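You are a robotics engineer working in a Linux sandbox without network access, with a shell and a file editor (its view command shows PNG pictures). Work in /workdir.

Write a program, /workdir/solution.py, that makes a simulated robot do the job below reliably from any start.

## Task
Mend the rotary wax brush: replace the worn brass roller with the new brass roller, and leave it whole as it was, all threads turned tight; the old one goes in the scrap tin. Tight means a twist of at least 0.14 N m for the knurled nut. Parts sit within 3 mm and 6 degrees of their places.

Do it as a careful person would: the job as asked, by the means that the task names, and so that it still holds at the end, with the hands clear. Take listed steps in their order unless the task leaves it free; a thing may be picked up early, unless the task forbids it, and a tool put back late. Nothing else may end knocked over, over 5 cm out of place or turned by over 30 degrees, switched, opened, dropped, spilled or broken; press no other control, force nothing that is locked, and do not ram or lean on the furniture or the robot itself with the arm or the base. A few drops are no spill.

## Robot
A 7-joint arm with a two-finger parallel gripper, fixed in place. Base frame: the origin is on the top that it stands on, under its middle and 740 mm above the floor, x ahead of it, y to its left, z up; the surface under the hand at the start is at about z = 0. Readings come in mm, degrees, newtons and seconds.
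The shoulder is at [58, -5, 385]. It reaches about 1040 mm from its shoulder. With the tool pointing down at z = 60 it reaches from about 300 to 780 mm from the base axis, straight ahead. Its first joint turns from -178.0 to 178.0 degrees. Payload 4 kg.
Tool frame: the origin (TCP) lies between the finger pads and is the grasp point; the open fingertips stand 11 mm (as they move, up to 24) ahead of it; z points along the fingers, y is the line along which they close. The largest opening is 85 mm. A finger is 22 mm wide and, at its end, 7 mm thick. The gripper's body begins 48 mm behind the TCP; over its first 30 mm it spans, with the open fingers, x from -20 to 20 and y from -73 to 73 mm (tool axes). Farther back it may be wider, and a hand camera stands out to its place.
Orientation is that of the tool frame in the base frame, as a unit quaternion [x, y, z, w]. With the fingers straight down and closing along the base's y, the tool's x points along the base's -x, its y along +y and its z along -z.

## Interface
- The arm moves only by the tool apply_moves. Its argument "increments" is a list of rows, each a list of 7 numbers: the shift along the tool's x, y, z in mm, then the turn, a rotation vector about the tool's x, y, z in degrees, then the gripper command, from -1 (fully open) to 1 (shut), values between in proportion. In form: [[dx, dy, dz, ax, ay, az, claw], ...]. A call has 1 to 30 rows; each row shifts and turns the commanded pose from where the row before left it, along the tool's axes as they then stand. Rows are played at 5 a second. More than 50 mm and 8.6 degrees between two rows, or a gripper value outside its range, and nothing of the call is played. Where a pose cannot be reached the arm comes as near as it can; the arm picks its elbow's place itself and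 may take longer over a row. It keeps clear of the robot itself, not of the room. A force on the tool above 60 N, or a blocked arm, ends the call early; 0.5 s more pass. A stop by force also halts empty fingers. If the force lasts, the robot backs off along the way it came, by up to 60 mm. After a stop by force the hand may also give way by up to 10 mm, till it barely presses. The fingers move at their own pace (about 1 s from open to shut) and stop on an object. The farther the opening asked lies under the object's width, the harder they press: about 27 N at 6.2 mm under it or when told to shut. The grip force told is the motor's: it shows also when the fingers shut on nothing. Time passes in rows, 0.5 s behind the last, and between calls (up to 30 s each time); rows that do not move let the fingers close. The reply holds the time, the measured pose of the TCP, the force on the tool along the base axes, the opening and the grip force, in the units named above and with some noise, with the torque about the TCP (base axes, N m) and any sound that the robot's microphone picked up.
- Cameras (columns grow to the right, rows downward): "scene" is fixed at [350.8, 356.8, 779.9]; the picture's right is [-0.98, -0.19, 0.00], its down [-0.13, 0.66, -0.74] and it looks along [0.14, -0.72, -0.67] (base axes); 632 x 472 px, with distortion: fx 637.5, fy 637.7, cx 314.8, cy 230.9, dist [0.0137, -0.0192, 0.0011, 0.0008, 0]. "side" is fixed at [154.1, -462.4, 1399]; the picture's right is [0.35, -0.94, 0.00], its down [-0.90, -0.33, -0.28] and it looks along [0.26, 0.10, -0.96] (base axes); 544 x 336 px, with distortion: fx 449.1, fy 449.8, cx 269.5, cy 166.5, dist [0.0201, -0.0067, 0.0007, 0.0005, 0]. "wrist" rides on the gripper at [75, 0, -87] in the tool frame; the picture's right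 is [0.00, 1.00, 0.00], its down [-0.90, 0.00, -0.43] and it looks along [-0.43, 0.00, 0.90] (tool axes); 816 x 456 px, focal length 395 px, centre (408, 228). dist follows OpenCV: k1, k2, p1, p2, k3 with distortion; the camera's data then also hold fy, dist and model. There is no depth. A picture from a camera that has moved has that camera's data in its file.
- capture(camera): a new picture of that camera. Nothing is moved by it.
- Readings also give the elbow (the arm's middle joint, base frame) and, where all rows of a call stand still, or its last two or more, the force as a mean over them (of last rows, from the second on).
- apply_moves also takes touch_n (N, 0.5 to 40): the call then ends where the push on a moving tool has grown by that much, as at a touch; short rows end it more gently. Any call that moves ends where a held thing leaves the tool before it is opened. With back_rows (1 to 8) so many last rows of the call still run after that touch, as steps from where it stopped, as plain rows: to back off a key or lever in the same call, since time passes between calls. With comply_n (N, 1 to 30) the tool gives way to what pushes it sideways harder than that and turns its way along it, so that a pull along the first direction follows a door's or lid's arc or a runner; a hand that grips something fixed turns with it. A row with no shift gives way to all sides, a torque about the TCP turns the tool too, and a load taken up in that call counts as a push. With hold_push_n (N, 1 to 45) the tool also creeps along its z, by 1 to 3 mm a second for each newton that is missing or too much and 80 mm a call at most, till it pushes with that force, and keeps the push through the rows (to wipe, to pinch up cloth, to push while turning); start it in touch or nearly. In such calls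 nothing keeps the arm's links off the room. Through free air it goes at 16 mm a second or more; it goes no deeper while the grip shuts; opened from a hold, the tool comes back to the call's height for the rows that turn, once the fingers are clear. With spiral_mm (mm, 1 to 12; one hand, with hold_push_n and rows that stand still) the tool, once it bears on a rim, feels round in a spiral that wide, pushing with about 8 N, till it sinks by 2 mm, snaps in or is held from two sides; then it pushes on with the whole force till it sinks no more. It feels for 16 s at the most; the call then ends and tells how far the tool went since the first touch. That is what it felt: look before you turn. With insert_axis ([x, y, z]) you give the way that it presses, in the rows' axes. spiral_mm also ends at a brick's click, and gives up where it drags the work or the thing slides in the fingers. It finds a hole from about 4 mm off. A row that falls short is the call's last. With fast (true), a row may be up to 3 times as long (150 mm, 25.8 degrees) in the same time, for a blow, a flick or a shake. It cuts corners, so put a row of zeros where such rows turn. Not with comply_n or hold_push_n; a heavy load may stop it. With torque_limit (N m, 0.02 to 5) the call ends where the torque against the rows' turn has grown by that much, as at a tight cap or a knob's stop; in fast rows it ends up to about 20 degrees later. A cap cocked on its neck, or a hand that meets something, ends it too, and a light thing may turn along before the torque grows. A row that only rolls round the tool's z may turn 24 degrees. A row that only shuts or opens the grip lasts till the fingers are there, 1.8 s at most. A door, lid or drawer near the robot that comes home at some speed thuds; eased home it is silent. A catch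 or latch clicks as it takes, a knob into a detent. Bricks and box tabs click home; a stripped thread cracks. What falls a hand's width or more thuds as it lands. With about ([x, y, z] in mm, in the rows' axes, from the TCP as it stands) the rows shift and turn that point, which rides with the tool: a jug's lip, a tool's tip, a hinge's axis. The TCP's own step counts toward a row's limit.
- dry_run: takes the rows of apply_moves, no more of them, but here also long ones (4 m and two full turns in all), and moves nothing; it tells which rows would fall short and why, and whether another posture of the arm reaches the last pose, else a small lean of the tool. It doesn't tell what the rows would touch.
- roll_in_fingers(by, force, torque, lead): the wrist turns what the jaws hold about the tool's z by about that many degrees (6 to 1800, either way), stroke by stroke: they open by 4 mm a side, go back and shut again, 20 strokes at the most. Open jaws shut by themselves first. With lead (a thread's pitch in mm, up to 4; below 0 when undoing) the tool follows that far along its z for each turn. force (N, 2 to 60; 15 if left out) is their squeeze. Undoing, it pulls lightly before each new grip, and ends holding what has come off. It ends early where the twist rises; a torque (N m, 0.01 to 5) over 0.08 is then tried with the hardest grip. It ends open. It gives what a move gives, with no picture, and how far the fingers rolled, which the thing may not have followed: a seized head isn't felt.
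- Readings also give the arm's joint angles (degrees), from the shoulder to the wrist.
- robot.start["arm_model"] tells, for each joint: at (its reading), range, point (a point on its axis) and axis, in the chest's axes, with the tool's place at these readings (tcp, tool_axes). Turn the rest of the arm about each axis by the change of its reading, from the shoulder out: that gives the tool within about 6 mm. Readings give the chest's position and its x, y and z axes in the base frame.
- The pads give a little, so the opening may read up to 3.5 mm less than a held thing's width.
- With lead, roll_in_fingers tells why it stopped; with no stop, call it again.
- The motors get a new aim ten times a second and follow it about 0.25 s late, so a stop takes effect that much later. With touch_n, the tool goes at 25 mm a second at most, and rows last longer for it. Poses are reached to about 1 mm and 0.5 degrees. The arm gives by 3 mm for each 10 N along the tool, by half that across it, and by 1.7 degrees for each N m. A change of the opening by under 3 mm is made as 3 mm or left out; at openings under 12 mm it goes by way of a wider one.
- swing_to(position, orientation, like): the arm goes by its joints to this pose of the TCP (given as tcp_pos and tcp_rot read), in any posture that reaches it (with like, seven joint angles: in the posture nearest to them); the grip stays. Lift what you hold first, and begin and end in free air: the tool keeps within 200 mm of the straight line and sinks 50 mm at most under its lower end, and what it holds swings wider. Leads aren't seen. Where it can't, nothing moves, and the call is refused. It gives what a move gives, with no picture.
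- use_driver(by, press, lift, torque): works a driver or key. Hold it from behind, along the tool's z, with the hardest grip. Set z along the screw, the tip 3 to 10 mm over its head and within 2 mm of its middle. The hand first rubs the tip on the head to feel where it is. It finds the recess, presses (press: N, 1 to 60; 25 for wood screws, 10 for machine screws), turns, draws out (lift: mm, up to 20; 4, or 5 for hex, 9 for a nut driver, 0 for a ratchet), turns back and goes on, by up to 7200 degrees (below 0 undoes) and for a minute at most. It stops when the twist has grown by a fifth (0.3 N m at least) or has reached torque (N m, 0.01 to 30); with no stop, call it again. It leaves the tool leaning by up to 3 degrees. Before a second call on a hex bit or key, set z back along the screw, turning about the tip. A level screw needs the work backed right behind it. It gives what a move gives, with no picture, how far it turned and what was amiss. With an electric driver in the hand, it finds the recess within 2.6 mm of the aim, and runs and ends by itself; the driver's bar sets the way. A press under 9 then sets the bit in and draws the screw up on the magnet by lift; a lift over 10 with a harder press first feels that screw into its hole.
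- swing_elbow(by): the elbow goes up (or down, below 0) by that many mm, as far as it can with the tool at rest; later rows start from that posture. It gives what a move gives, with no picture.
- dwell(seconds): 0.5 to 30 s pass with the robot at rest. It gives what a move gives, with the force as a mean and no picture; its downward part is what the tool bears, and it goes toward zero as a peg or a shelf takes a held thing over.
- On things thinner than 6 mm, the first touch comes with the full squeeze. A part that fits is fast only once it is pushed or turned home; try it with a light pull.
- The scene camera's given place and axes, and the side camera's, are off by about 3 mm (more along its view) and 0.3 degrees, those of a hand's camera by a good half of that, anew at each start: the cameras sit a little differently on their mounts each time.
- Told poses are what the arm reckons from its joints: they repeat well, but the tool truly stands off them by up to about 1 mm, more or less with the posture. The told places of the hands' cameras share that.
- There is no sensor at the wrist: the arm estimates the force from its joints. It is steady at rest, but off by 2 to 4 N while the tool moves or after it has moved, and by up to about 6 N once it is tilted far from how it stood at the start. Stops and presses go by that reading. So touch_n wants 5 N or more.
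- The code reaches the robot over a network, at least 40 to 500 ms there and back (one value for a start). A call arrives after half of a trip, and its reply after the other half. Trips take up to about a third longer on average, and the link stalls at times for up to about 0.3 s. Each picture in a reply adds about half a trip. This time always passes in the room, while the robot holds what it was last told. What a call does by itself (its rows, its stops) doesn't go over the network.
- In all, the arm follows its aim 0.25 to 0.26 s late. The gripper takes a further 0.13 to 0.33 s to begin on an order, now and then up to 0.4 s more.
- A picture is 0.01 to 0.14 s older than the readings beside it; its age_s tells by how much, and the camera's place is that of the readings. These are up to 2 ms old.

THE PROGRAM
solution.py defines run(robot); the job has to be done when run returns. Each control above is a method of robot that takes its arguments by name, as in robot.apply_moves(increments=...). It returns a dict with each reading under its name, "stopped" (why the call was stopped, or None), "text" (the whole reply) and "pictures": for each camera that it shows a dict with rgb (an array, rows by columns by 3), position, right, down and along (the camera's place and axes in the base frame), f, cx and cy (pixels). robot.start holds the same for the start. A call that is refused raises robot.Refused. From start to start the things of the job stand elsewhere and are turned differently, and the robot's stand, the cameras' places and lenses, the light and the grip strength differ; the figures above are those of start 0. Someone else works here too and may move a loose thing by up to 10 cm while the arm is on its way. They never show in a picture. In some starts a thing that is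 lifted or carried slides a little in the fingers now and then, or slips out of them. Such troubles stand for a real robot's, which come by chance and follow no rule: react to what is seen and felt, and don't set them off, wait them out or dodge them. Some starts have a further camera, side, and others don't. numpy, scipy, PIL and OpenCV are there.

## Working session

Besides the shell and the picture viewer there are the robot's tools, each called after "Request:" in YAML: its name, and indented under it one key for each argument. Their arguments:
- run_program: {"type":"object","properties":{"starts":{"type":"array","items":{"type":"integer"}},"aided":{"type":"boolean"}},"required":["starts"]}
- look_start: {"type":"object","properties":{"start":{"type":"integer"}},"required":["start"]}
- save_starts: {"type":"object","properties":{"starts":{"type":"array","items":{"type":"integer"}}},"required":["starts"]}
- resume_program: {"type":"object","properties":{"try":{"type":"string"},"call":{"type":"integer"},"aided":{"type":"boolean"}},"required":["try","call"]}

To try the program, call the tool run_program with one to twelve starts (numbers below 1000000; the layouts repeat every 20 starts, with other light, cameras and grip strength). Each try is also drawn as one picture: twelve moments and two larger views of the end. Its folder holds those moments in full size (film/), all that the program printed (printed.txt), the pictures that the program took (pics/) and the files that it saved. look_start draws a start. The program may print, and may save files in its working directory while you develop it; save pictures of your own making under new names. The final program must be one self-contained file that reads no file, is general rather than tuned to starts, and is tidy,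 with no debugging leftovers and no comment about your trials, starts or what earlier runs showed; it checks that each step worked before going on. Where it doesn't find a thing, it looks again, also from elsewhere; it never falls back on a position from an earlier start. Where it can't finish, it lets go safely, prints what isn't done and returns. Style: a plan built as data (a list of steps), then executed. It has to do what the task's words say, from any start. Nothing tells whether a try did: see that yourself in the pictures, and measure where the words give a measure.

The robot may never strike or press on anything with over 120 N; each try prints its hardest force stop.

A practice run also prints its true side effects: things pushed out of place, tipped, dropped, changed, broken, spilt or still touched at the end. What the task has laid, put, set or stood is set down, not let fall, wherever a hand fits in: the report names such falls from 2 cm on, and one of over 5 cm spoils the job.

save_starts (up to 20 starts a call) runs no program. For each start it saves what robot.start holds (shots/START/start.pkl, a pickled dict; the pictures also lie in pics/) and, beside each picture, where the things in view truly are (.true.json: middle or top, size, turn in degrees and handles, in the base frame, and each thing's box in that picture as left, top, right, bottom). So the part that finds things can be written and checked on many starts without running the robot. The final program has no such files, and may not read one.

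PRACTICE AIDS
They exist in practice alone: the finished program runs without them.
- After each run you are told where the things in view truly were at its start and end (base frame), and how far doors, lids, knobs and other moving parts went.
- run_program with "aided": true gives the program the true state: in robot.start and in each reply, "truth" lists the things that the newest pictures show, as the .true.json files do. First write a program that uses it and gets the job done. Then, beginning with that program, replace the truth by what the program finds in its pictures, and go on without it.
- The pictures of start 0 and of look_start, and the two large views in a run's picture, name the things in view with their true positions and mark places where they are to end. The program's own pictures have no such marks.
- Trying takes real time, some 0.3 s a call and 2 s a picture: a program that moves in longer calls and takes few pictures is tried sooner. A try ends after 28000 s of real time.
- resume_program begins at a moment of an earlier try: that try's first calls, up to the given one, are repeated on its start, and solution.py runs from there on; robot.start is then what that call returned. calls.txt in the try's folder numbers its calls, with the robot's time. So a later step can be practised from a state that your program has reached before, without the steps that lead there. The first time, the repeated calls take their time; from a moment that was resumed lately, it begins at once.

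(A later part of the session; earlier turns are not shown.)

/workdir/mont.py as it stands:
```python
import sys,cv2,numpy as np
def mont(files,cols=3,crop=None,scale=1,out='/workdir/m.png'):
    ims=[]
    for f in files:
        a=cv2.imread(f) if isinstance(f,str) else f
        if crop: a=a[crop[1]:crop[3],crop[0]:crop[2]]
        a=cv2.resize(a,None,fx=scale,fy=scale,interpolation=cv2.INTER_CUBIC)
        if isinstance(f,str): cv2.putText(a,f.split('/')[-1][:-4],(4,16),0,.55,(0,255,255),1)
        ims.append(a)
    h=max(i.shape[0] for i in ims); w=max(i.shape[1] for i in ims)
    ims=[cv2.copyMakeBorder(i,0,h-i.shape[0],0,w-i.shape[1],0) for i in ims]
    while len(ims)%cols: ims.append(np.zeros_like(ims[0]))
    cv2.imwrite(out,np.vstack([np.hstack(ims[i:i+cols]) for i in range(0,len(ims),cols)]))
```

```bash
cd /workdir && sed -n 1,420p src/40_job.py
```

```text
# ---------------------------------------------------------------- the scene

WRIST_CAMERA = np.array([0.0, -30.2, -110.8])      # from the TCP, in the camera's own axes
HEADINGS = np.arange(-180.0, 180.0, 10.0)
PASS = SHAFT_TOP + 18.0      # height of a held part's underside when it passes over the brush
HIGH = SHAFT_TOP + 64.0      # TCP height at which the open hand passes over the brush
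EASY = np.array([520.0, 0.0, 400.0])     # a place for the TCP in easy reach, above everything
LOOK = 100.0                 # TCP height at which the open hand passes over loose parts
ROOM = 16.0                  # by how much the open fingers are wider than a part
QUARTER = (55.0, -35.0)      # leans of the hand before and after a quarter turn


def grip_offset(part, heading, lean):
    """From the middle of a part's underside to the TCP that grips it. Rollers are taken near
    their top, flat parts with the lowest corner of the fingers just clear of what they lie on."""
    if part.bore == 0:
        return (part.height - 4.0) * UP
    tip, s, c = fingertip(part.width), np.sin(np.radians(lean)), np.cos(np.radians(lean))
    corner = 11 * np.sign(lean) * (abs(lean) > 3)
    return at(level(heading) * (corner * c - tip * s), 2.2 + tip * c + corner * s)


def high_over(point):
    """A place for the TCP above everything and in easy reach, as near over this point as may be."""
    return at(level(bearing(point)) * np.clip(np.hypot(point[0], point[1]), 450, 620), EASY[2])


class Scene:
    """Where things are, and from where the hand can get at them."""

    def __init__(self, arm, axis, along, tin):
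        self.arm, self.axis, self.along, self.tin = arm, axis, along, tin
        self.feet = {}       # the middle of each part's underside; held and lost parts are left out

    def on_shaft(self, part):
        return part in self.feet and apart(self.feet[part], self.axis) < 10

    def loose(self):
        return [part for part in self.feet if not self.on_shaft(part)]

    def board_point(self, u, v, z):
        return at(self.axis + u * level(self.along) + v * level(self.along + 90), z)

    def in_tin(self, point):
        return within_box(point, *self.tin, TIN)

    def is_open(self, point):
        """Whether a loose part can lie here: not in the brush's block, and before the leaflet."""
        block = within_box(point, self.axis, self.along, (2 * BLOCK_HALF, 2 * BLOCK_HALF))
        return not block and not within_box(point, self.board_point(0, 400, 0), self.along, (800, 420))

    def ground(self, point):
        """The point below this one on which a part would stand."""
        on_board = within_box(point, self.axis, self.along, BOARD)
        return at(point, TIN_FLOOR if self.in_tin(point) else BOARD_TOP if on_board else 0.0)

    def obstacles(self, without=None, brush=True):
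        """The robot's stand, the slope of the leaflet behind the board, and all that is on the board.
        The leaflet is taken to be as near as it can be, which is behind the part to be picked up."""
        front = 155.0
        if without in self.feet:
            front = max(front, (self.feet[without] - self.axis) @ level(self.along + 90) + without.width / 2 + 5)
        boxes = [box((20, 43), 0, 112, 178, 105), box((-50, 165), 0, 0, 0, 900, 45)]
        boxes += [box(self.board_point(0, front + back + 100, 0), self.along, 340, 100, top)
                  for back, top in ((0, 70), (35, 140), (70, 210), (105, 270))]
        if brush:
            boxes += [box(self.axis, self.along, BLOCK_HALF, BLOCK_HALF, BLOCK_TOP),
                      box(self.axis, 0, 0, 0, 75, 40), box(self.axis, 0, 0, 0, SHAFT_TOP, 27)]
        middle, heading = self.tin
        for turn in (0, 90, 180, 270):
            out, length = TIN if turn % 180 == 0 else TIN[::-1]
            boxes.append(box(middle + out / 2 * level(heading + turn), heading + turn, 1, length / 2, TIN_RIM))
        return boxes + [box(self.feet[part], 0, 0, 0, self.feet[part][2] + part.height, part.width / 2)
                        for part in self.loose() if part != without]

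    def rate(self, part, foot, lean, headings, boxes):
        """Rates the headings with which the hand could hold a part that stands at `foot`.
        Below 0, the hand would touch something or the arm would not reach. It counts against a
        heading if the wrist has far to turn to it, or runs into its end on the way down."""
        arm, axes = self.arm, tool_axes(headings, lean)
        low = foot + np.array([grip_offset(part, h, lean) for h in headings])
        high = low * [1, 1, 0] + HIGH * UP
        gap = clearance(hand_spheres(low, axes, part.width + ROOM), boxes)
        ease = np.minimum(arm.ease(low, axes), arm.ease(high, axes))
        now, above, below = (arm.joints(*pose)[..., 6] for pose in ((arm.aim, arm.axes), (high, axes), (low, axes)))
        turn = np.minimum(np.abs(above - now) * (0.06 if arm.gripping else 0.02), 15)
        return (np.minimum(gap, 22) + 12 * np.minimum(gap - 3, 0) + np.minimum(ease, 22) + 6 * np.minimum(ease - 5, 0)
                - turn - 8 * (np.abs(above - below) > 180))

    def best_heading(self, part, foot, lean, headings=HEADINGS):
        """The best heading for a part at `foot`, and its rating."""
        rating = self.rate(part, foot, lean, headings, self.obstacles(part, apart(foot, self.axis) > 10))
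        return float(headings[rating.argmax()]), float(rating.max())

    def best_grip(self, part):
        """Heading, rating and lean for a loose part: with its own lean, unless there is no room for that."""
        choices = [(*self.best_heading(part, self.feet[part], lean), lean) for lean in (0.0, -15.0, 20.0, LEAN)]
        return max(choices, key=lambda c: c[1] if c[2] == part.lean else min(c[1], 8 + 0.05 * c[1]))

    def turning_grip(self, part):
        """The same for a part that is to get a quarter turn."""
        ratings = [self.rate(part, self.feet[part], lean, HEADINGS, self.obstacles(part)) for lean in QUARTER]
        rating = np.min(ratings, axis=0)
        return float(HEADINGS[rating.argmax()]), float(rating.max()), QUARTER[0]

    def free_spot(self, part, lean, later, view):
        """A place on the board and a heading to set a part down, with room to take it again
        with the `later` leans."""
        boxes, choices = self.obstacles(part), []
        for u in np.arange(-240, 241, 24.0):
            for v in np.arange(-90, 91, 22.5):
                foot = self.board_point(u, v, BOARD_TOP)
                gap = clearance(np.array([[*foot, part.width / 2]]), boxes)
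                if gap < 22 or self.in_tin(foot):
                    continue
                ratings = {each: self.rate(part, foot, each, HEADINGS, boxes) for each in {lean, *later}}
                room = min(ratings[lean].max(), np.min([ratings[each] for each in later], axis=0).max())
                rgb, seen = view.around(foot, np.arange(0, 36, 5.0), np.arange(0, 6.2, 0.4))
                score = (room + 0.3 * min(gap, 55) - 0.04 * apart(foot, self.arm.aim)
                         - 0.1 * max(abs(v) - 70, 0) + 12 * np.mean(greenness(rgb) * seen) ** 4)
                choices.append((score, foot, float(HEADINGS[ratings[lean].argmax()])))
        if not choices:
            raise Trouble(f"there is no room on the board for the {part.name}")
        return max(choices, key=lambda choice: choice[0])[1:]

    def sight(self, view, part, near, within):
        """Looks for a loose part that stands upright, and notes its place."""
        for face in find_faces(view, part, at(near, self.ground(near)[2] + part.height), within):
            foot = self.ground(view.at_height(face, BOARD_TOP + part.height))
            foot = at(view.at_height(face, foot[2] + part.height), foot[2])
            taken = any(apart(foot, self.feet[other]) < 20 for other in self.loose() if other != part)
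            in_hand = self.arm.gripping and np.linalg.norm(view.project(face) - view.project(self.arm.place)) < 110
            if self.is_open(foot) and not taken and not in_hand and stands_free(view, face, part):
                self.feet[part] = foot
                return True
        return False

    def refresh(self, view):
        for part in self.loose():
            self.sight(view, part, self.feet[part], 120)


# ---------------------------------------------------------------- the job

class Job:
    """The steps of the job. Each takes things as it finds them, so it can be tried again."""

    def __init__(self, robot):
        self.robot, self.arm = robot, Arm(robot)
        first = View(robot.start["pictures"]["wrist"])
        self.told_error = first.eye - self.arm.place - WRIST_CAMERA @ first.axes
        self.mount, self.cast = np.zeros(3), None    # the wrist camera's error in its own axes, and its tint
        self.board = self.scene = None
        self.flats = None        # heading of the flats of the shaft
        self.held = None
        self.offset = None       # from the held part's underside to the TCP, in tool axes
        self.seen_at = None      # where in the picture its top face was last seen
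        self.firm = True         # whether the held part is trusted to sit level
        self.lost_at = None
        self.twist = 0.0         # N m that the nut has been felt to hold

    # ---- looking

    def look(self):
        view = View(self.robot.capture(camera="wrist")["pictures"]["wrist"], self.cast)
        view.eye += self.mount @ view.axes - self.told_error
        return view

    def overviews(self, near):
        """Pictures from high above: of this place, then of the whole board from several sides."""
        middle, along = self.board
        stations = [(near, along + 90), (near, along), (middle, along + 45)]
        stations += [(middle + u * level(along), along + turn) for turn in (90, 0) for u in (-170, 170)]
        for centre, heading in stations:
            place = high_over(centre)
            heading = max((heading, heading + 180), key=lambda h: self.arm.ease(place, tool_axes(h, 15.0)))
            if self.arm.aim[2] < HIGH + 60:
                self.go(at(self.arm.aim, HIGH + 60))
            if not self.arm.swing(place, heading, 15.0) and self.arm.place[2] < HIGH:
                raise Trouble("the arm stopped on its way up")
            yield self.look()

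    def seen_on_shaft(self, view, part, z):
        """The top face of a part, if it is on the shaft with its underside at about this height."""
        top = at(self.scene.axis, z + part.height)
        face, share = fit_face(view, part, top)
        if share > 0.62 and abs(face[2] - top[2]) < 7 and has_colour(view, face, part):
            face = view.at_height(face, top[2])
            return face if apart(face, top) < 3 else None
        return None

    def nut_height(self):
        """Of its underside on the stud, from where the slanted line of sight meets the axis."""
        view, axis = self.look(), self.scene.axis
        for lift in (THREAD / 2, 0.0, THREAD):
            face = find_face(view, NUT, at(axis, NUT.seat + NUT.height + lift), 8)
            if face is not None:
                ray = face - view.eye
                return view.eye[2] + ray[2] * ((axis - view.eye)[:2] @ ray[:2]) / (ray[:2] @ ray[:2]) - NUT.height
        return None

    def locate(self, part):
        """Finds a part whose place is not known."""
        scene = self.scene
        if part == self.held or part in scene.feet:
            return
        self.arm.fingers(85)
        if apart(self.lost_at, scene.axis) < 25:
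            foot = at(scene.axis, part.seat)
            self.travel(at(foot, HIGH), scene.best_heading(COLLAR, foot, LEAN)[0], LEAN)
            view = self.look()
            for z in (part.seat, max(HEX_TOP, part.seat + THREAD)):
                if self.seen_on_shaft(view, part, z) is not None:
                    scene.feet[part] = at(foot, z)
                    return
        for view in self.overviews(self.lost_at):
            if scene.sight(view, part, self.lost_at, 130) or scene.sight(view, part, scene.axis, 400):
                return scene.refresh(view)
        raise Trouble(f"the {part.name} is nowhere to be seen")

    def see_held(self):
        """Measures where the part sits in the fingers, and whether it has slid since the
        last look. Gives the picture and the part's top face."""
        part, view = self.held, self.look()
        expected = self.held_foot() + part.height * UP
        face = find_face(view, part, expected, 18)
        if face is None:
            self.firm = False
            return view, expected
        sunk = abs(face[2] - expected[2]) > 5.5
        if sunk or (self.seen_at is not None and np.linalg.norm(view.project(face) - self.seen_at) > 4.5):
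            self.firm = False
        face = face if sunk else view.at_height(face, expected[2])
        self.offset, self.seen_at = (self.arm.place - face + part.height * UP) @ self.arm.axes, view.project(face)
        return view, face

    # ---- moving

    def holds(self):
        return abs(self.arm.opening - self.held.width) < 4.5 and self.arm.gripping

    def check_grip(self):
        if self.held and not self.holds():
            raise Trouble(f"the {self.held.name} is not in the fingers")

    def held_foot(self):
        return self.arm.place - self.arm.axes @ self.offset

    def place_for(self, foot, heading):
        """The TCP's place when the held part stands at `foot`."""
        return foot + tool_axes(heading, self.arm.lean) @ self.offset

    def go(self, place, heading=None, lean=None, step=40.0):
        """A move through free air."""
        arrived = self.arm.go(place, heading, lean, step)
        self.check_grip()
        if not arrived:
            raise Trouble(f"the arm stopped on its way: {self.arm.reply['stopped'] or 'out of reach'}")
        self.arm.trim(1.8)

    def travel(self, place, heading, lean):
        """Level and then down; first up over the brush, if that is in the way or the hand has to turn far."""
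        height = max(place[2], self.arm.aim[2])
        places, axes = self.arm.path(at(place, height), heading, lean, 15.0)
        way = hand_spheres(places, axes, 85.0)
        if self.held:
            way = np.hstack([way, [[(*(p - 15 * UP), 36)] for p in places]])
        if clearance(way, self.scene.obstacles()).min() < 10 or self.arm.turns_far(heading):
            height = max(height, self.place_for(PASS * UP, heading)[2] if self.held else HIGH)
        if self.arm.aim[2] < height - 1:
            self.go(at(self.arm.aim, height))
        self.go(at(place, height), heading, lean)
        if place[2] < height - 1:
            self.go(place)

    def feel(self, place, step=4.0, push=7.0, heading=None):
        """A slow move that ends at a touch. Says whether it got to the place."""
        arrived = self.arm.go(place, heading, None, step, touch_n=push)
        self.check_grip()
        return arrived

    def note_loss(self):
        if self.held and not self.holds():
            self.lost_at = self.held_foot()
            self.let_go()

    def recover(self):
        """After a trouble: notes a lost part, takes the hand straight up and unwinds a cramped arm."""
        arm = self.arm
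        self.note_loss()
        if arm.aim[2] < HIGH - 1:
            arm.go(at(arm.aim, HIGH), step=5.0, touch_n=25.0)
        if arm.cramped:
            for _ in range(3):
                arm.raise_elbow(0.0)
                if arm.go(at(arm.aim, EASY[2])):
                    break
                arm.go(arm.aim + 50 * level(bearing(EASY - arm.aim)), step=5.0, touch_n=8.0)
            if arm.aim[2] > HIGH - 30:
                place = high_over(self.board[0] if self.board else EASY)
                arm.swing(place, max(HEADINGS, key=lambda h: arm.ease(place, tool_axes(h, arm.lean))), arm.lean)
            self.firm = False
        self.note_loss()

    def give_up(self):
        """Sets down what the hand holds, if need be right below it, and takes the hand away."""
        for action in (self.park, self.park, self.put_below, self.withdraw):
            try:
                action()
            except (Trouble, self.robot.Refused):
                self.recover()

    def put_below(self):
        if self.held:
            self.feel(self.place_for(at(self.held_foot(), -5), self.arm.heading), 5.0)
            self.let_go()

    # ---- taking and leaving parts

    def shut_on(self, part):
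        foot = self.scene.feet.pop(part)
        self.arm.fingers(part.width - 9)
        self.now_holds(part, self.arm.place - foot)

    def now_holds(self, part, offset):
        self.held, self.offset, self.seen_at, self.firm = part, offset @ self.arm.axes, None, True
        self.check_grip()

    def let_go(self):
        part, self.held = self.held, None
        self.arm.fingers(part.width + ROOM)

    def reach_round(self, part):
        """Goes down until the open fingers stand on both sides of the part."""
        place = self.scene.feet[part] + grip_offset(part, self.arm.heading, self.arm.lean)
        self.go(at(place, self.arm.aim[2]))
        if not self.feel(place, 5.0) and self.arm.place[2] > place[2] + 2:
            raise Trouble(f"the fingers met something above the {part.name}")

    def take(self, part):
        self.locate(part)
        if part == self.held:
            return
        if not self.scene.on_shaft(part):
            self.pick_up(part, self.scene.best_grip)
        elif part == NUT:
            self.unscrew()
        else:
            self.lift_off(part)

    def over_nut(self):
        """Brings the open, upright fingers round the nut on the stud. Gives the nut's height."""
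        axis, grip = self.scene.axis, grip_offset(NUT, 0, 0)
        if apart(self.arm.aim, axis) > 8 or abs(self.arm.lean) > 3:
            self.travel(at(axis, HIGH), bearing(axis), 0.0)
        if self.arm.opening < NUT.width + 10 or self.arm.opening > NUT.width + 30:
            self.arm.fingers(NUT.width + ROOM)
        self.go(at(axis, min(self.arm.aim[2], SHAFT_TOP + 34)), lean=0.0)
        height = self.nut_height()
        if height is None:
            self.lost_at = self.scene.feet.pop(NUT)
            raise Trouble("the nut is not seen on the stud")
        self.scene.feet[NUT] = at(axis, np.clip(height, NUT.seat, NUT.seat + THREAD))
        self.go(self.scene.feet[NUT] + grip, lean=0.0, step=8)
        self.arm.trim()
        return height

    def unscrew(self):
        self.twist = 0.0
        for _ in range(6):
            self.over_nut()
            self.arm.roll(by=-1800, force=30, torque=0.8, lead=-PITCH)
            if self.arm.gripping:
                del self.scene.feet[NUT]
                self.now_holds(NUT, grip_offset(NUT, 0, 0))
                return self.pull_off()
        raise Trouble("the nut does not come off")

    def lift_off(self, part):
        """Takes the topmost part off the shaft."""
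        foot = self.scene.feet[part]
        heading, _ = self.scene.best_heading(part, foot, part.lean)
        place = foot + grip_offset(part, heading, part.lean)
        self.arm.fingers(part.width + ROOM)
        self.travel(at(place, HIGH), heading, part.lean)
        self.go(at(place, max(place[2] + 30, 190)))
        view = self.look()
        face = self.seen_on_shaft(view, part, foot[2])
        if face is not None:
            self.scene.feet[part] = at(face, foot[2])
        if part == NYLON and self.flats is None:
            self.flats = hexagon_turn(view, self.scene.feet[part] + part.height * UP)[0]
        self.reach_round(part)
        self.arm.trim()
        self.shut_on(part)
        self.pull_off()

    def pull_off(self):
        if not self.feel(self.arm.aim + (PASS - self.held_foot()[2]) * UP, 5.0, 25.0):
            raise Trouble(f"the {self.held.name} sticks on the shaft")

    def pick_up(self, part, choose_grip):
        """Takes a loose part, going by where it is seen from above and from close by. Where
        there is little room, the hand feels its way down from the height of the brush."""
        scene = self.scene
        self.arm.fingers(part.width + ROOM)
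        for _ in range(5):
            foot = scene.feet[part]
            heading, rating, lean = choose_grip(part)
            if rating < -200:
                raise Trouble(f"the hand cannot get at the {part.name}")
            self.travel(at(foot + grip_offset(part, heading, lean), LOOK if rating > 0 else HIGH), heading, lean)
            if not scene.sight(self.look(), part, foot, 110):
                self.lost_at = scene.feet.pop(part)
                raise Trouble(f"the {part.name} is not where it was")
            if apart(scene.feet[part], foot) > 10:
                continue
            foot = scene.feet[part]
```

```bash
cd /workdir && sed -n 420,710p src/40_job.py; cat src/90_debug.py
```

```text
            foot = scene.feet[part]
            self.reach_round(part)
            scene.sight(self.look(), part, foot, 110)
            if apart(scene.feet[part], foot) < 3:
                self.shut_on(part)
                self.see_held()
                return self.go(self.arm.aim + 15 * UP, step=8)
            self.go(at(self.arm.aim, LOOK), step=15)
        raise Trouble(f"the {part.name} does not stay in its place")

    def lower(self, foot):
        """Lowers the held part from above `foot` until it stands, and lets go."""
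        place = self.place_for(foot, self.arm.heading)
        if self.feel(place + 7 * UP, 5.0):
            self.feel(place - 6 * UP, 1.5, 6.0)
        if self.arm.place[2] > place[2] + 16:
            raise Trouble(f"the {self.held.name} met something on its way down")
        self.let_go()
        self.lost_at = foot

    def set_down(self, foot):
        part = self.held
        self.lower(foot)
        self.go(at(self.arm.aim, LOOK), step=20)
        if not self.scene.sight(self.look(), part, foot, 60):
            raise Trouble(f"the {part.name} is not seen where it was set down")

    def park(self, later=None):
        """Sets the held part down on a free place of the board."""
        if self.held:
            self.go(at(self.arm.aim, max(self.arm.aim[2], LOOK + 15)))
            view, _ = self.see_held()
            self.scene.refresh(view)
            foot, heading = self.scene.free_spot(self.held, self.arm.lean, later or [self.held.lean], view)
            self.travel(self.place_for(foot + 50 * UP, heading), heading, self.arm.lean)
            self.set_down(foot)

    def take_level(self, part):
        """Takes a part so that it sits level in a hand that leans as the shaft needs."""
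        for _ in range(3):
            self.take(part)
            view, face = self.see_held()
            if self.firm and abs(self.arm.lean - part.lean) < 3:
                return view, face
            self.park()
        raise Trouble(f"the {part.name} does not sit level in the fingers")

    def quarter_turn(self, foot, middle_before, middle_after):
        """Turns the held part above `foot`, about the line along which the fingers close."""
        from_middle = self.offset - middle_before * UP @ self.arm.axes
        self.go(foot + 45 * UP + tool_axes(self.arm.heading, QUARTER[1]) @ from_middle, lean=QUARTER[1])
        self.offset = from_middle + middle_after * UP @ self.arm.axes

    def turn_nut_over(self):
        """Two quarter turns. In between the nut stands on its edge, and the open fingers keep it
        from rolling away. The second grip is further back, so that they end clear of the board."""
        arm, knurl = self.arm, UPTURNED.height / 2
        self.park(QUARTER)
        self.pick_up(NUT, self.scene.turning_grip)
        foot = at(self.held_foot(), BOARD_TOP)
        self.quarter_turn(foot, knurl, NUT.width / 2)
        self.lower(foot)
        place = foot + grip_offset(NUT, arm.heading, QUARTER[0]) - knurl * level(arm.heading)
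        self.go(place + 5 * UP, lean=QUARTER[0])
        self.feel(place)
        arm.fingers(NUT.width - 9)
        self.now_holds(NUT, arm.place - foot)
        self.go(arm.aim + 15 * UP, step=8)
        self.quarter_turn(foot, NUT.width / 2, NUT.height - knurl)
        self.set_down(foot)

    def slide_down(self, height):
        """Lowers the held part over the shaft to this height, wriggling a little where it catches."""
        heading, axis = self.arm.heading, self.scene.axis
        self.go(self.place_for(at(axis, SHAFT_TOP + 4), heading))
        self.arm.trim()
        nudges = [(0, 0), (0, 4), (0, -4)] if self.held.bore == 0 else [(0, 0)]
        for shift, turn in nudges + [(1.3 * level(heading + angle), 0) for angle in (0, 180, 90, 270)]:
            goal = self.place_for(at(axis + shift, height), heading + turn)
            if turn or np.any(shift):
                self.feel(at(goal, self.arm.aim[2] + 2.5), 1.5, 15.0, heading + turn)
            if self.arm.aim[2] < goal[2] + 7 or self.feel(goal + 6 * UP, 3.0, 9.0):
                self.feel(goal - 5 * UP, 1.5, 7.0)
            if self.arm.place[2] < goal[2] + 3:
                return
        self.firm = False
        raise Trouble(f"the {self.held.name} does not go down the shaft")

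    # ---- the steps

    def find_work(self):
        """Finds the board in the fixed cameras' pictures, or else with the arm elsewhere."""
        self.arm.fingers(85)
        names = list(self.robot.start["pictures"])
        views = [View(self.robot.start["pictures"][name]) for name in names if name != "wrist"]
        for side in (0, -45, 45, None):
            self.board = find_board(views)
            if self.board is not None:
                return
            if side is not None:
                self.arm.swing(at(480 * level(side), 450), side + 90.0, 15.0)
                views += [View(self.robot.capture(camera=name)["pictures"][name]) for name in names]
        raise Trouble("the work board was not found")

    def survey(self):
        """Finds the brush, the tin and the new roller on the board."""
        middle, along = self.board
        top = NUT.seat + NUT.height
        nut = tin = None
        for view in self.overviews(middle):
            self.cast = view.cast
            if nut is None:
                nut = find_face(view, NUT, at(middle, top), 80)
                axis = None if nut is None else at(view.at_height(nut, top), 0)
            tin = tin or find_tin(view, middle, 330)
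            if nut is not None and tin is not None:
                break
        else:
            raise Trouble("the brush or the tin was not found")
        self.scene = Scene(self.arm, axis, along if (axis - tin[0]) @ level(along) > 0 else along + 180, tin)
        self.lost_at = self.scene.board_point(170, 0, BOARD_TOP)
        if not self.scene.sight(view, NEW, self.lost_at, 220):
            self.locate(NEW)

    def calibrate(self):
        """Looks at the nut from three sides, which gives the shaft's axis and the camera's error:
        across its view from where the nut is seen, and along it from how large the nut looks."""
        scene, top = self.scene, NUT.seat + NUT.height
        outward = bearing(scene.axis)
        side = np.sign(wrap(self.arm.heading - outward)) or 1.0
        left, right, too_low = [], [], []
        for height, turn in ((70, 90), (11, 90), (11, -90), (11, 0)):
            self.go(at(scene.axis, top + height), outward + side * turn, 0.0)
            view = self.look()
            face = find_face(view, NUT, at(scene.axis, top), 20)
            if face is None:
                raise Trouble("the nut was not seen from all sides")
            scene.axis = at(view.at_height(face, top), 0)
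            left.append(np.hstack([np.eye(2), -self.arm.axes[:2, :2]]))
            right.append(scene.axis[:2])
            too_low.append(top - face[2])
        left, right = np.vstack(left[1:]), np.concatenate(right[1:])
        solution = np.linalg.lstsq(left, right, rcond=None)[0]
        if np.abs(left @ solution - right).max() > 1.2:
            raise Trouble("the views of the nut disagree")
        back = (view.eye - face) / (view.eye - face)[2] * np.mean(too_low[1:])
        self.mount = self.mount + view.axes @ (self.arm.axes[:, :2] @ solution[2:] + back)
        scene.axis = at(solution, 0)
        scene.feet.update({part: at(scene.axis, part.seat) for part in (WORN, SPACER, NYLON, COLLAR, NUT)})

    def put_aside(self, part):
        self.locate(part)
        if part not in self.scene.loose() or self.scene.in_tin(self.scene.feet[part]):
            self.take(part)
            self.park()

    def review(self):
        """Looks from high above at the tin and all that lies about. Says whether the tin is filled."""
        scene = self.scene
        self.park()
        for view in self.overviews(scene.tin[0]):
            tin = find_tin(view, scene.tin[0], 220)
            if tin is not None:
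                scene.tin = tin
                scene.refresh(view)
                return is_filled(view, tin[0])
        raise Trouble("the scrap tin is nowhere to be seen")

    def scrap(self, part):
        """Stands a part in the tin."""
        scene = self.scene
        for _ in range(3):
            if self.review() and part not in scene.feet:     # it has slipped, and fallen into the tin
                scene.feet[part] = at(scene.tin[0], TIN_FLOOR)
            self.locate(part)
            if scene.in_tin(scene.feet[part]):
                return
            self.take(part)
            self.see_held()
            foot = at(scene.tin[0], TIN_FLOOR)
            heading, _ = scene.best_heading(part, foot, self.arm.lean)
            self.travel(self.place_for(foot + 50 * UP, heading), heading, self.arm.lean)
            self.set_down(foot)
        raise Trouble(f"the {part.name} is not in the tin")

    def fit(self, part):
        """Slides a part down the shaft onto its seat."""
        scene = self.scene
        foot, headings = at(scene.axis, part.seat), HEADINGS
        self.locate(part)
        if scene.on_shaft(part) and scene.feet[part][2] == part.seat:
            return
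        view, face = self.take_level(part)
        if part.bore == 0:
            headings = self.arm.heading + self.flats - hexagon_turn(view, face)[0] + np.arange(0, 360, 60.0)
        heading, _ = scene.best_heading(part, foot, part.lean, headings)
        self.travel(self.place_for(at(foot, PASS), heading), heading, part.lean)
        view, face = self.see_held()
        if not self.firm:
            raise Trouble(f"the {part.name} has slid in the fingers")
        if part.bore == 0:
            self.go(self.arm.aim, heading + wrap(self.flats - hexagon_turn(view, face)[0], 60))
        self.slide_down(part.seat)
        self.let_go()
        self.lost_at = foot
        self.go(at(self.arm.aim, 225), step=15)
        if self.seen_on_shaft(self.look(), part, part.seat) is None:
            raise Trouble(f"the {part.name} is not seen on its seat")
        scene.feet[part] = foot

    def start_nut(self):
        """Sets the nut on the stud, where the thread begins."""
        scene = self.scene
        self.locate(NUT)
        if scene.on_shaft(NUT):
            return
        for _ in range(3):
            view, top = self.take_level(NUT)
            if find_face(view, UPTURNED, top, 6) is None:
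                break
            self.turn_nut_over()
        else:
            raise Trouble("the nut stays upside down")
        heading = bearing(scene.axis)
        self.travel(self.place_for(at(scene.axis, PASS), heading), heading, 0.0)
        self.see_held()
        if not self.firm:
            raise Trouble("the nut has slid in the fingers")
        self.slide_down(NUT.seat + THREAD)
        self.held, scene.feet[NUT] = None, at(scene.axis, NUT.seat + THREAD)
        self.arm.roll(by=720, force=20, torque=TWISTS[-1], lead=PITCH)

    def tighten(self):
        """Runs the nut down and turns it tight. Where the fingers slip first, less twist is asked."""
        self.start_nut()
        twists = list(TWISTS)
        for _ in range(9):
            left = max(self.over_nut() - NUT.seat, 0.0)
            if self.twist and left < 1.5:
                return
            if self.twist:
                self.unscrew()
                self.firm = False
                raise Trouble("the nut jammed above its seat")
            reply = self.arm.roll(by=float(min(360 * left / PITCH + 300, 1800)), force=20, torque=twists[0], lead=PITCH)
            if "rose to the torque" in (reply["stopped"] or ""):
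                self.twist = twists[0]
            elif left < 0.6 and len(twists) > 1:
                twists.pop(0)
        raise Trouble("the nut does not get tight")

    def withdraw(self):
        self.go(at(self.arm.aim, max(self.arm.aim[2], HIGH + 60)), step=15)


PLAN = [
    ("find the work board", Job.find_work),
    ("find the brush, the tin and the new roller", Job.survey),
    ("measure the brush's axis", Job.calibrate),
    ("unscrew the nut and set it aside", Job.put_aside, NUT),
    ("take the collar off", Job.put_aside, COLLAR),
    ("take the nylon roller off", Job.put_aside, NYLON),
    ("take the spacer off", Job.put_aside, SPACER),
    ("put the worn roller in the tin", Job.scrap, WORN),
    ("fit the new roller", Job.fit, NEW),
    ("fit the spacer", Job.fit, SPACER),
    ("fit the nylon roller", Job.fit, NYLON),
    ("fit the collar", Job.fit, COLLAR),
    ("screw the nut on tight", Job.tighten),
    ("take the hand away", Job.withdraw),
]
TRIES = 6


def run(robot):
    job = Job(robot)
    for index, (what, step, *parts) in enumerate(PLAN):
        for _ in range(TRIES):
            try:
                step(job, *parts)
                break
            except (Trouble, robot.Refused) as trouble:
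                print(f"While trying to {what}: {trouble}.")
                job.recover()
        else:
            job.give_up()
            print("Not done: " + "; ".join(entry[0] for entry in PLAN[index:]) + ".")
            return
    print(f"The brush is mended, its nut holds a twist of {job.twist} N m and the worn roller is in the tin.")


# ---- development hooks (never part of the final file)
import pickle as _pk, sys as _sys, time as _time
_run = run
_SHORT = {'new brass roller': 'new', 'brush spacer': 'spacer', 'nylon roller': 'nylon', 'clamp collar': 'collar', 'knurled nut': 'nut', 'worn brass roller': 'worn', 'brush handle': 'handle', 'scrap tin': 'tin'}
class _Proxy:
    def __init__(s, r):
        s._r = r; s.start = r.start; s.Refused = r.Refused; s.n = 0; s.log = open('log.txt', 'w'); s.job = None; s.seen = {}
        s.rng = np.random.default_rng(int(abs(r.start['tcp_pos'][0] * 1000 + np.asarray(r.start['pictures']['wrist']['rgb']).sum())))
    def maybe_drop(s, f, name, kw, who):
        j = s.job
        if not (_DROP and name == 'apply_moves' and j.held and j.arm.claw == kw['increments'][-1][6] and len(kw['increments']) >= 2 and 'recover' not in who and s.rng.random() < _DROP and j.held.name.split()[0] in _WHICH):
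            return f(**kw)
        rows = [list(r) for r in kw['increments']]; k = int(s.rng.integers(0, len(rows) - 1)); rows = rows[:k + 4]
        for r in rows[k:]: r[6] = 1 - 2 * (j.held.width + 14) / 85
        f(**dict(kw, increments=rows)); f(increments=[[0] * 6 + [rows[-1][6]]] * 3)
        rep = dict(f(increments=[[0] * 6 + [j.arm.claw]])); rep['stopped'] = 'the held thing left the tool'
        s.log.write(f"   # FORCED DROP {j.held.name} in {who} row {k}/{len(kw['increments'])}\n"); print('   forced drop', j.held.name, 'call', s.n + 1, who, rep['tcp_pos'])
        return rep
    def __getattr__(s, name):
        f = getattr(s._r, name)
        def call(**kw):
            who = []; fr = _sys._getframe(1)
            while fr and fr.f_code.co_name not in ('run',): who.append(fr.f_code.co_name); fr = fr.f_back
            who = '/'.join(w for w in reversed(who) if w not in ('wrapped', 'call', 'take', 'put_aside', 'take_level', 'look'))
            try: rep = s.maybe_drop(f, name, kw, who)
            except s.Refused as e:
                print('   REFUSED', name, who, e); s.log.write(f'REFUSED {name} {who} {e}\n'); raise
            s.n += 1
            ex = [l for l in rep['text'].split('\n') if not l.startswith(('t:', 'tcp_', 'ft_force', 'moment', 'opening', 'grasp_force', 'joint angles', 'elbow', 'chest', 'joints allow', 'mean force', 'stops so far'))]
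            ex = [l.split('; the commanded pose')[0].replace('the force on the tool changed by as much as was asked', 'TOUCH') for l in ex]
            if name == 'roll_in_fingers' and rep['stopped']: ex.append(rep['stopped'][:60])
            k = {a: (len(b) if a == 'increments' else np.round(b, 2).tolist() if a != 'camera' else b) for a, b in kw.items() if a not in ('like', 'orientation')}
            if name == 'capture':
                j = s.job
                _pk.dump({'pic': rep['pictures'][kw['camera']], 'truth': rep.get('truth'), 'who': who, 'tcp': j.arm.place, 'axes': j.arm.axes, 'told': j.told_error, 'mount': j.mount, 'cast': j.cast, 'held': j.held and j.held.name, 'step': s.step, 'axis': j.scene and j.scene.axis}, open(f'c{s.n:03d}.pkl', 'wb'))
                t = {_SHORT[x['name']]: (*map(round, x['centre']), round(x['yaw']), round(x['tilt'])) for x in rep.get('truth') or [] if 'centre' in x and x['name'] in _SHORT}
                new = {a: b for a, b in t.items() if s.seen.get(a) != b}; s.seen.update(t)
                s.log.write(f"{s.n} {who} CAP " + ' '.join(f"{a}({','.join(map(str, b))})" for a, b in new.items()) + '\n')
            else:
                s.log.write(f"{s.n} t{rep.get('t')} {who} {name} {k} p{rep.get('tcp_pos')} F{rep.get('ft_force')} o{rep.get('opening')}/{rep.get('grasp_force')} q{[round(v) for v in rep.get('joint angles',[])]} e{rep.get('elbow',[0]*3)[2]:.0f} a{np.degrees((Rotation.from_quat(rep['tcp_rot']).inv() * Rotation.from_matrix(s.job.arm.axes)).magnitude()):.1f} {ex or ''}\n")
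            s.log.flush()
            return rep
        return call
def _note(*a):
    _P.log.write('   # ' + ' '.join(str(np.round(x, 2).tolist()) if isinstance(x, (np.ndarray, float, np.floating)) else str(x) for x in a) + '\n')
def _spy(name, show, cls=None):
    f = getattr(cls, name) if cls else globals()[name]
    def wrapped(*a, **k):
        r = f(*a, **k); _note(name, *show(a, r)); return r
    if cls: setattr(cls, name, wrapped)
    else: globals()[name] = wrapped
_spy('find_face', lambda a, r: (a[1].name.split()[0], 'near', a[2].round(1), '->', None if r is None else r - a[2]))
_spy('hexagon_turn', lambda a, r: r)
_spy('find_tin', lambda a, r: r or (None,))
_spy('nut_height', lambda a, r: (r,), Job)
_spy('seen_on_shaft', lambda a, r: (a[2].name, None if r is None else r - a[0].scene.axis), Job)
_spy('see_held', lambda a, r: (a[0].firm, a[0].seen_at, a[0].arm.axes @ a[0].offset), Job)
_spy('best_heading', lambda a, r: r, Scene)
_spy('free_spot', lambda a, r: r, Scene)
class _Pickler(_pk.Pickler):
    def persistent_id(s, o):
        if isinstance(o, Part): return 'P' + o.name
        if isinstance(o, Arm): return 'arm'
        if o is Scene: return 'Scene'
def _dump(job):
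    d = {k: v for k, v in vars(job).items() if k not in ('robot', 'arm', 'scene')}
    _Pickler(open(f'state_{_P.n:03d}.pk', 'wb')).dump((_P.step, d, job.scene and vars(job.scene), (job.arm.aim, job.arm.axes, job.arm.claw, job.robot.start.get('arm_model'))))
def run(robot):
    global _P, PLAN
    _P = _Proxy(robot); _P.step = ''; t0 = _time.time()
    init = Job.__init__; first = 0
    if _RESUME:
        import base64, io
        class U(_pk.Unpickler):
            def persistent_load(s, i): return {'P' + p.name: p for p in (NUT, COLLAR, NYLON, SPACER, WORN, NEW)}.get(i)
        step, d, sc, (aim, axes, claw, model) = U(io.BytesIO(base64.b64decode(_RESUME))).load()
        first = [w for w, *_ in PLAN].index(step)
    def wrapped(self, r):
        _P.job = self
        if not _RESUME: return init(self, r)
        r.start = dict(r.start); r.start['arm_model'] = model; r.start.setdefault('chest position', [0, 0, 384.7])
        r.start.setdefault('tcp_pos', aim); r.start.setdefault('tcp_rot', Rotation.from_matrix(axes).as_quat())
        self.robot, self.arm = r, Arm(r); self.arm.aim, self.arm.axes, self.arm.claw = aim, axes, claw
        vars(self).update(d, twist=0.0); self.scene = Scene.__new__(Scene); vars(self.scene).update(sc); self.scene.arm = self.arm
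        _P.n = _RESUME_N
        if 'opening' not in r.start: self.arm.reply = r.dwell(seconds=0.5)
    Job.__init__ = wrapped
    def traced(what, f):
        def wrapped(job, *a):
            _P.step = what; _dump(job)
            _P.log.write(f'== {what} (call {_P.n})\n')
            try: return f(job, *a)
            except Exception as e:
                _note('RAISED', type(e).__name__, e); print('   call', _P.n, end=' '); raise
            finally:
                if job.scene: _note('STATE axis', job.scene.axis[:2], 'mount', job.mount, {p.name[:6]: np.round(job.scene.feet[p]).tolist() for p in job.scene.loose()})
        wrapped.__name__ = f.__name__
        return wrapped
    PLAN = [(w, traced(w, f), *a) for w, f, *a in PLAN[first:]]
    _run(_P)
    print('real', round(_time.time() - t0))
```

```bash
cd /workdir && cat up6.py; echo -----; cat up5.py; echo ------; cat dv.py; echo -----; sed -n '/_flip/,$p' runs/021_start75/solution.py | tail -60; ls runs | tail -30
```

```text
from dv import *
from multiprocessing import Pool
import dataclasses,re
US=[dataclasses.replace(UPTURNED,bore=b) for b in (4.0,4.3,4.6)]
def one(f):
    d=pickle.load(open(f,'rb'))
    x=[x for x in d['truth'] or [] if x['name']=='knurled nut' and 'centre' in x]
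    if not x or 10<x[0]['tilt']<170 or d['cast'] is None: return None
    x=x[0]; up=x['tilt']>90
    if not up and not re.search('nut|axis',d['step']): return None
    V=View(d['pic'],d['cast']); V.eye+=d['mount']@V.axes-d['told']
    foot=np.array(x['centre'],float)-7.5*UP; dist=np.linalg.norm(V.eye-foot); slant=np.degrees(np.arccos((V.eye-foot)[2]/dist))
    if dist>380 or not V.sample(foot[None,None])[1].all(): return None
    o=[]
    for U in [NUT]+US:
        best=(0,0,0,0)
        for g,sc in round_spots(V,U,foot+U.height*UP,8)[:3]:
            c,sh=fit_face(V,U,g)
            if sc*sh>best[0]*best[1]: best=(sc,sh,c[2]-g[2],apart(V.at_height(c,g[2]),foot))
        o.append(best)
    return f,up,d['held']==NUT.name,dist,slant,np.array(o),x['centre'][2]
if __name__=='__main__':
    R=[r for r in Pool(8).map(one,sorted(glob.glob('runs/01[6-9]*/c*.pkl')+glob.glob('runs/02*/c*.pkl')),20) if r]
    pickle.dump(R,open('/tmp/up6.pk','wb'))
    for up in (1,0):
      for held,lo,hi,s0,s1 in((1,0,160,25,50),(1,0,160,0,25),(0,0,160,25,50),(0,160,240,35,60),(0,160,240,0,35),(0,240,400,0,60)):
        a=np.array([r[5] for r in R if r[1]==up and r[2]==held and lo<r[3]<=hi and s0<r[4]<=s1])
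        if not len(a): continue
        q=a[...,0]*a[...,1]
        print('up' if up else 'normal','held' if held else 'free',lo,hi,s0,s1,len(a),'N q',np.percentile(q[:,0],[0,50,100]).round(2))
        for k in (1,2,3): print('      U',US[k-1].bore,'q',np.percentile(q[:,k],[0,5,50,100]).round(2),'U-N',np.percentile(q[:,k]-q[:,0],[0,5,50,95,100]).round(2),'dz',np.percentile(a[:,k,2],[5,50,95]).round(1),'e',np.percentile(a[:,k,3],[50,100]).round(1))
-----
from dv import *
from multiprocessing import Pool
def free(view,centre,part):
    face, ring = (np.log(c + 14).mean(axis=1) for c in face_and_ring(view, centre, part))
    rf, rr = (np.median(np.abs(c - np.roll(c, n, 0)).mean(1)) for c, n in ((face, 4), (ring, 2)))
    hole = np.log(view.around(centre, np.array([0.3, 0.6]) * part.bore, np.arange(0, 6.2, 0.4))[0] + 14)
    a, b = (np.linalg.norm(c - np.median(face, axis=0), axis=-1) for c in (ring, hole))
    return np.array([rf-(0.04 + 14 / (view.eye[2] - centre[2])), rr, np.percentile(a,35), np.percentile(b,70)])
def one(f):
    d=pickle.load(open(f,'rb'))
    x=[x for x in d['truth'] or [] if x['name']=='knurled nut' and 'centre' in x and x['centre'][2]<170]
    if not x or x[0]['tilt']<170: return None
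    x=x[0]; V=View(d['pic'],d['cast']); V.eye+=d['mount']@V.axes-d['told']
    foot=np.array(x['centre'],float)-7.5*UP; dist=np.linalg.norm(V.eye-foot); slant=np.degrees(np.arccos((V.eye-foot)[2]/dist))
    if not V.sample(foot[None,None])[1].all(): return None
    o=f'{f[5:]} d{dist:.0f} s{slant:.0f} {"H" if d["held"] else " "}'
    for U in (UPTURNED,NUT):
        S=round_spots(V,U,foot+U.height*UP,8)
        if not S: o+=' | nospot'; continue
        g,sc=S[0]; c,sh=fit_face(V,U,g)
        o+=f' | col{int(has_colour(V,g,U))} sc{sc:.2f} sh{sh:.2f} dz{c[2]-g[2]:.1f} e{apart(V.at_height(c,g[2]),foot):.1f} free{free(V,c+U.boss*UP,NUT).round(2)}'
    S=Scene.__new__(Scene)
    ok=any(stands_free(V,c,NUT) for c in find_faces(V,NUT,foot+15*UP,8)); upk=find_face(V,UPTURNED,foot+15*UP,8) is not None
    return ok,upk,bool(d['held']),dist,o
if __name__=='__main__':
    R=[r for r in Pool(8).map(one,sorted(glob.glob('runs/02[01]*/c*.pkl')),20) if r]
    print(len(R),sum(r[0] for r in R),sum(r[1] for r in R))
    for r in R:
        if (not r[0] and not r[2]) or (not r[1] and r[3]<250): print(int(r[0]),int(r[1]),r[4])
------
import pickle,glob,sys
exec(''.join(open(f'/workdir/src/{f}.py').read() for f in ['00_head','10_view','20_vision','30_arm','40_job']))
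from mont import mont
def load(run,n):
    d=sorted(glob.glob(f'/workdir/runs/{run}*'))[0]; r=pickle.load(open(f'{d}/c{n:03d}.pkl','rb'))
    V=View(r['pic'],r['cast'])
    if 'mount' in r and abs(V.focal[0]-395.3)<1: V.eye+=r['mount']@V.axes-r['told']
    return V,r
def overlay(V,part,c,half=24,step=.125):
    P,im,ok=V.from_above(c,half,c[2],step); im=(255*np.clip(im/255,0,1)**.6).astype(np.uint8)[::-1,:,::-1].copy(); m=im.shape[0]//2
    for r in (part.rim,part.bore):
        for a in np.arange(0,6.28,.2): cv2.circle(im,(int(round(m+r/step*np.cos(a))),int(round(m+r/step*np.sin(a)))),1,(0,0,255),-1)
    return im
-----
def _flip(job):
    arm = job.arm
    job.take(NUT); job.park(QUARTER); job.pick_up(NUT, job.scene.turning_grip)
    foot = at(job.held_foot(), BOARD_TOP)
    job.quarter_turn(foot, 9.5, 15); job.lower(foot)
    place = foot + grip_offset(NUT, arm.heading, QUARTER[0]) - 8.5 * level(arm.heading)
    job.go(place + 5 * UP, lean=QUARTER[0]); job.feel(place)
    arm.fingers(21); job.now_holds(NUT, arm.place - foot); job.go(arm.aim + 15 * UP, step=8)
    job.quarter_turn(foot, 15, 5.5); job.set_down(foot)
PLAN = PLAN[:4] + [("lay the nut upside down", _flip)] + PLAN[-2:]
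017_start59
017_start60
017_start61
017_start62
018_start63
018_start64
018_start65
018_start66
018_start67
018_start68
018_start69
018_start70
018_start71
018_start72
018_start73
018_start74
019_start71
020_start71
021_start75
021_start76
021_start77
021_start78
021_start79
021_start80
021_start81
021_start82
021_start83
021_start87
021_start88
021_start92
```

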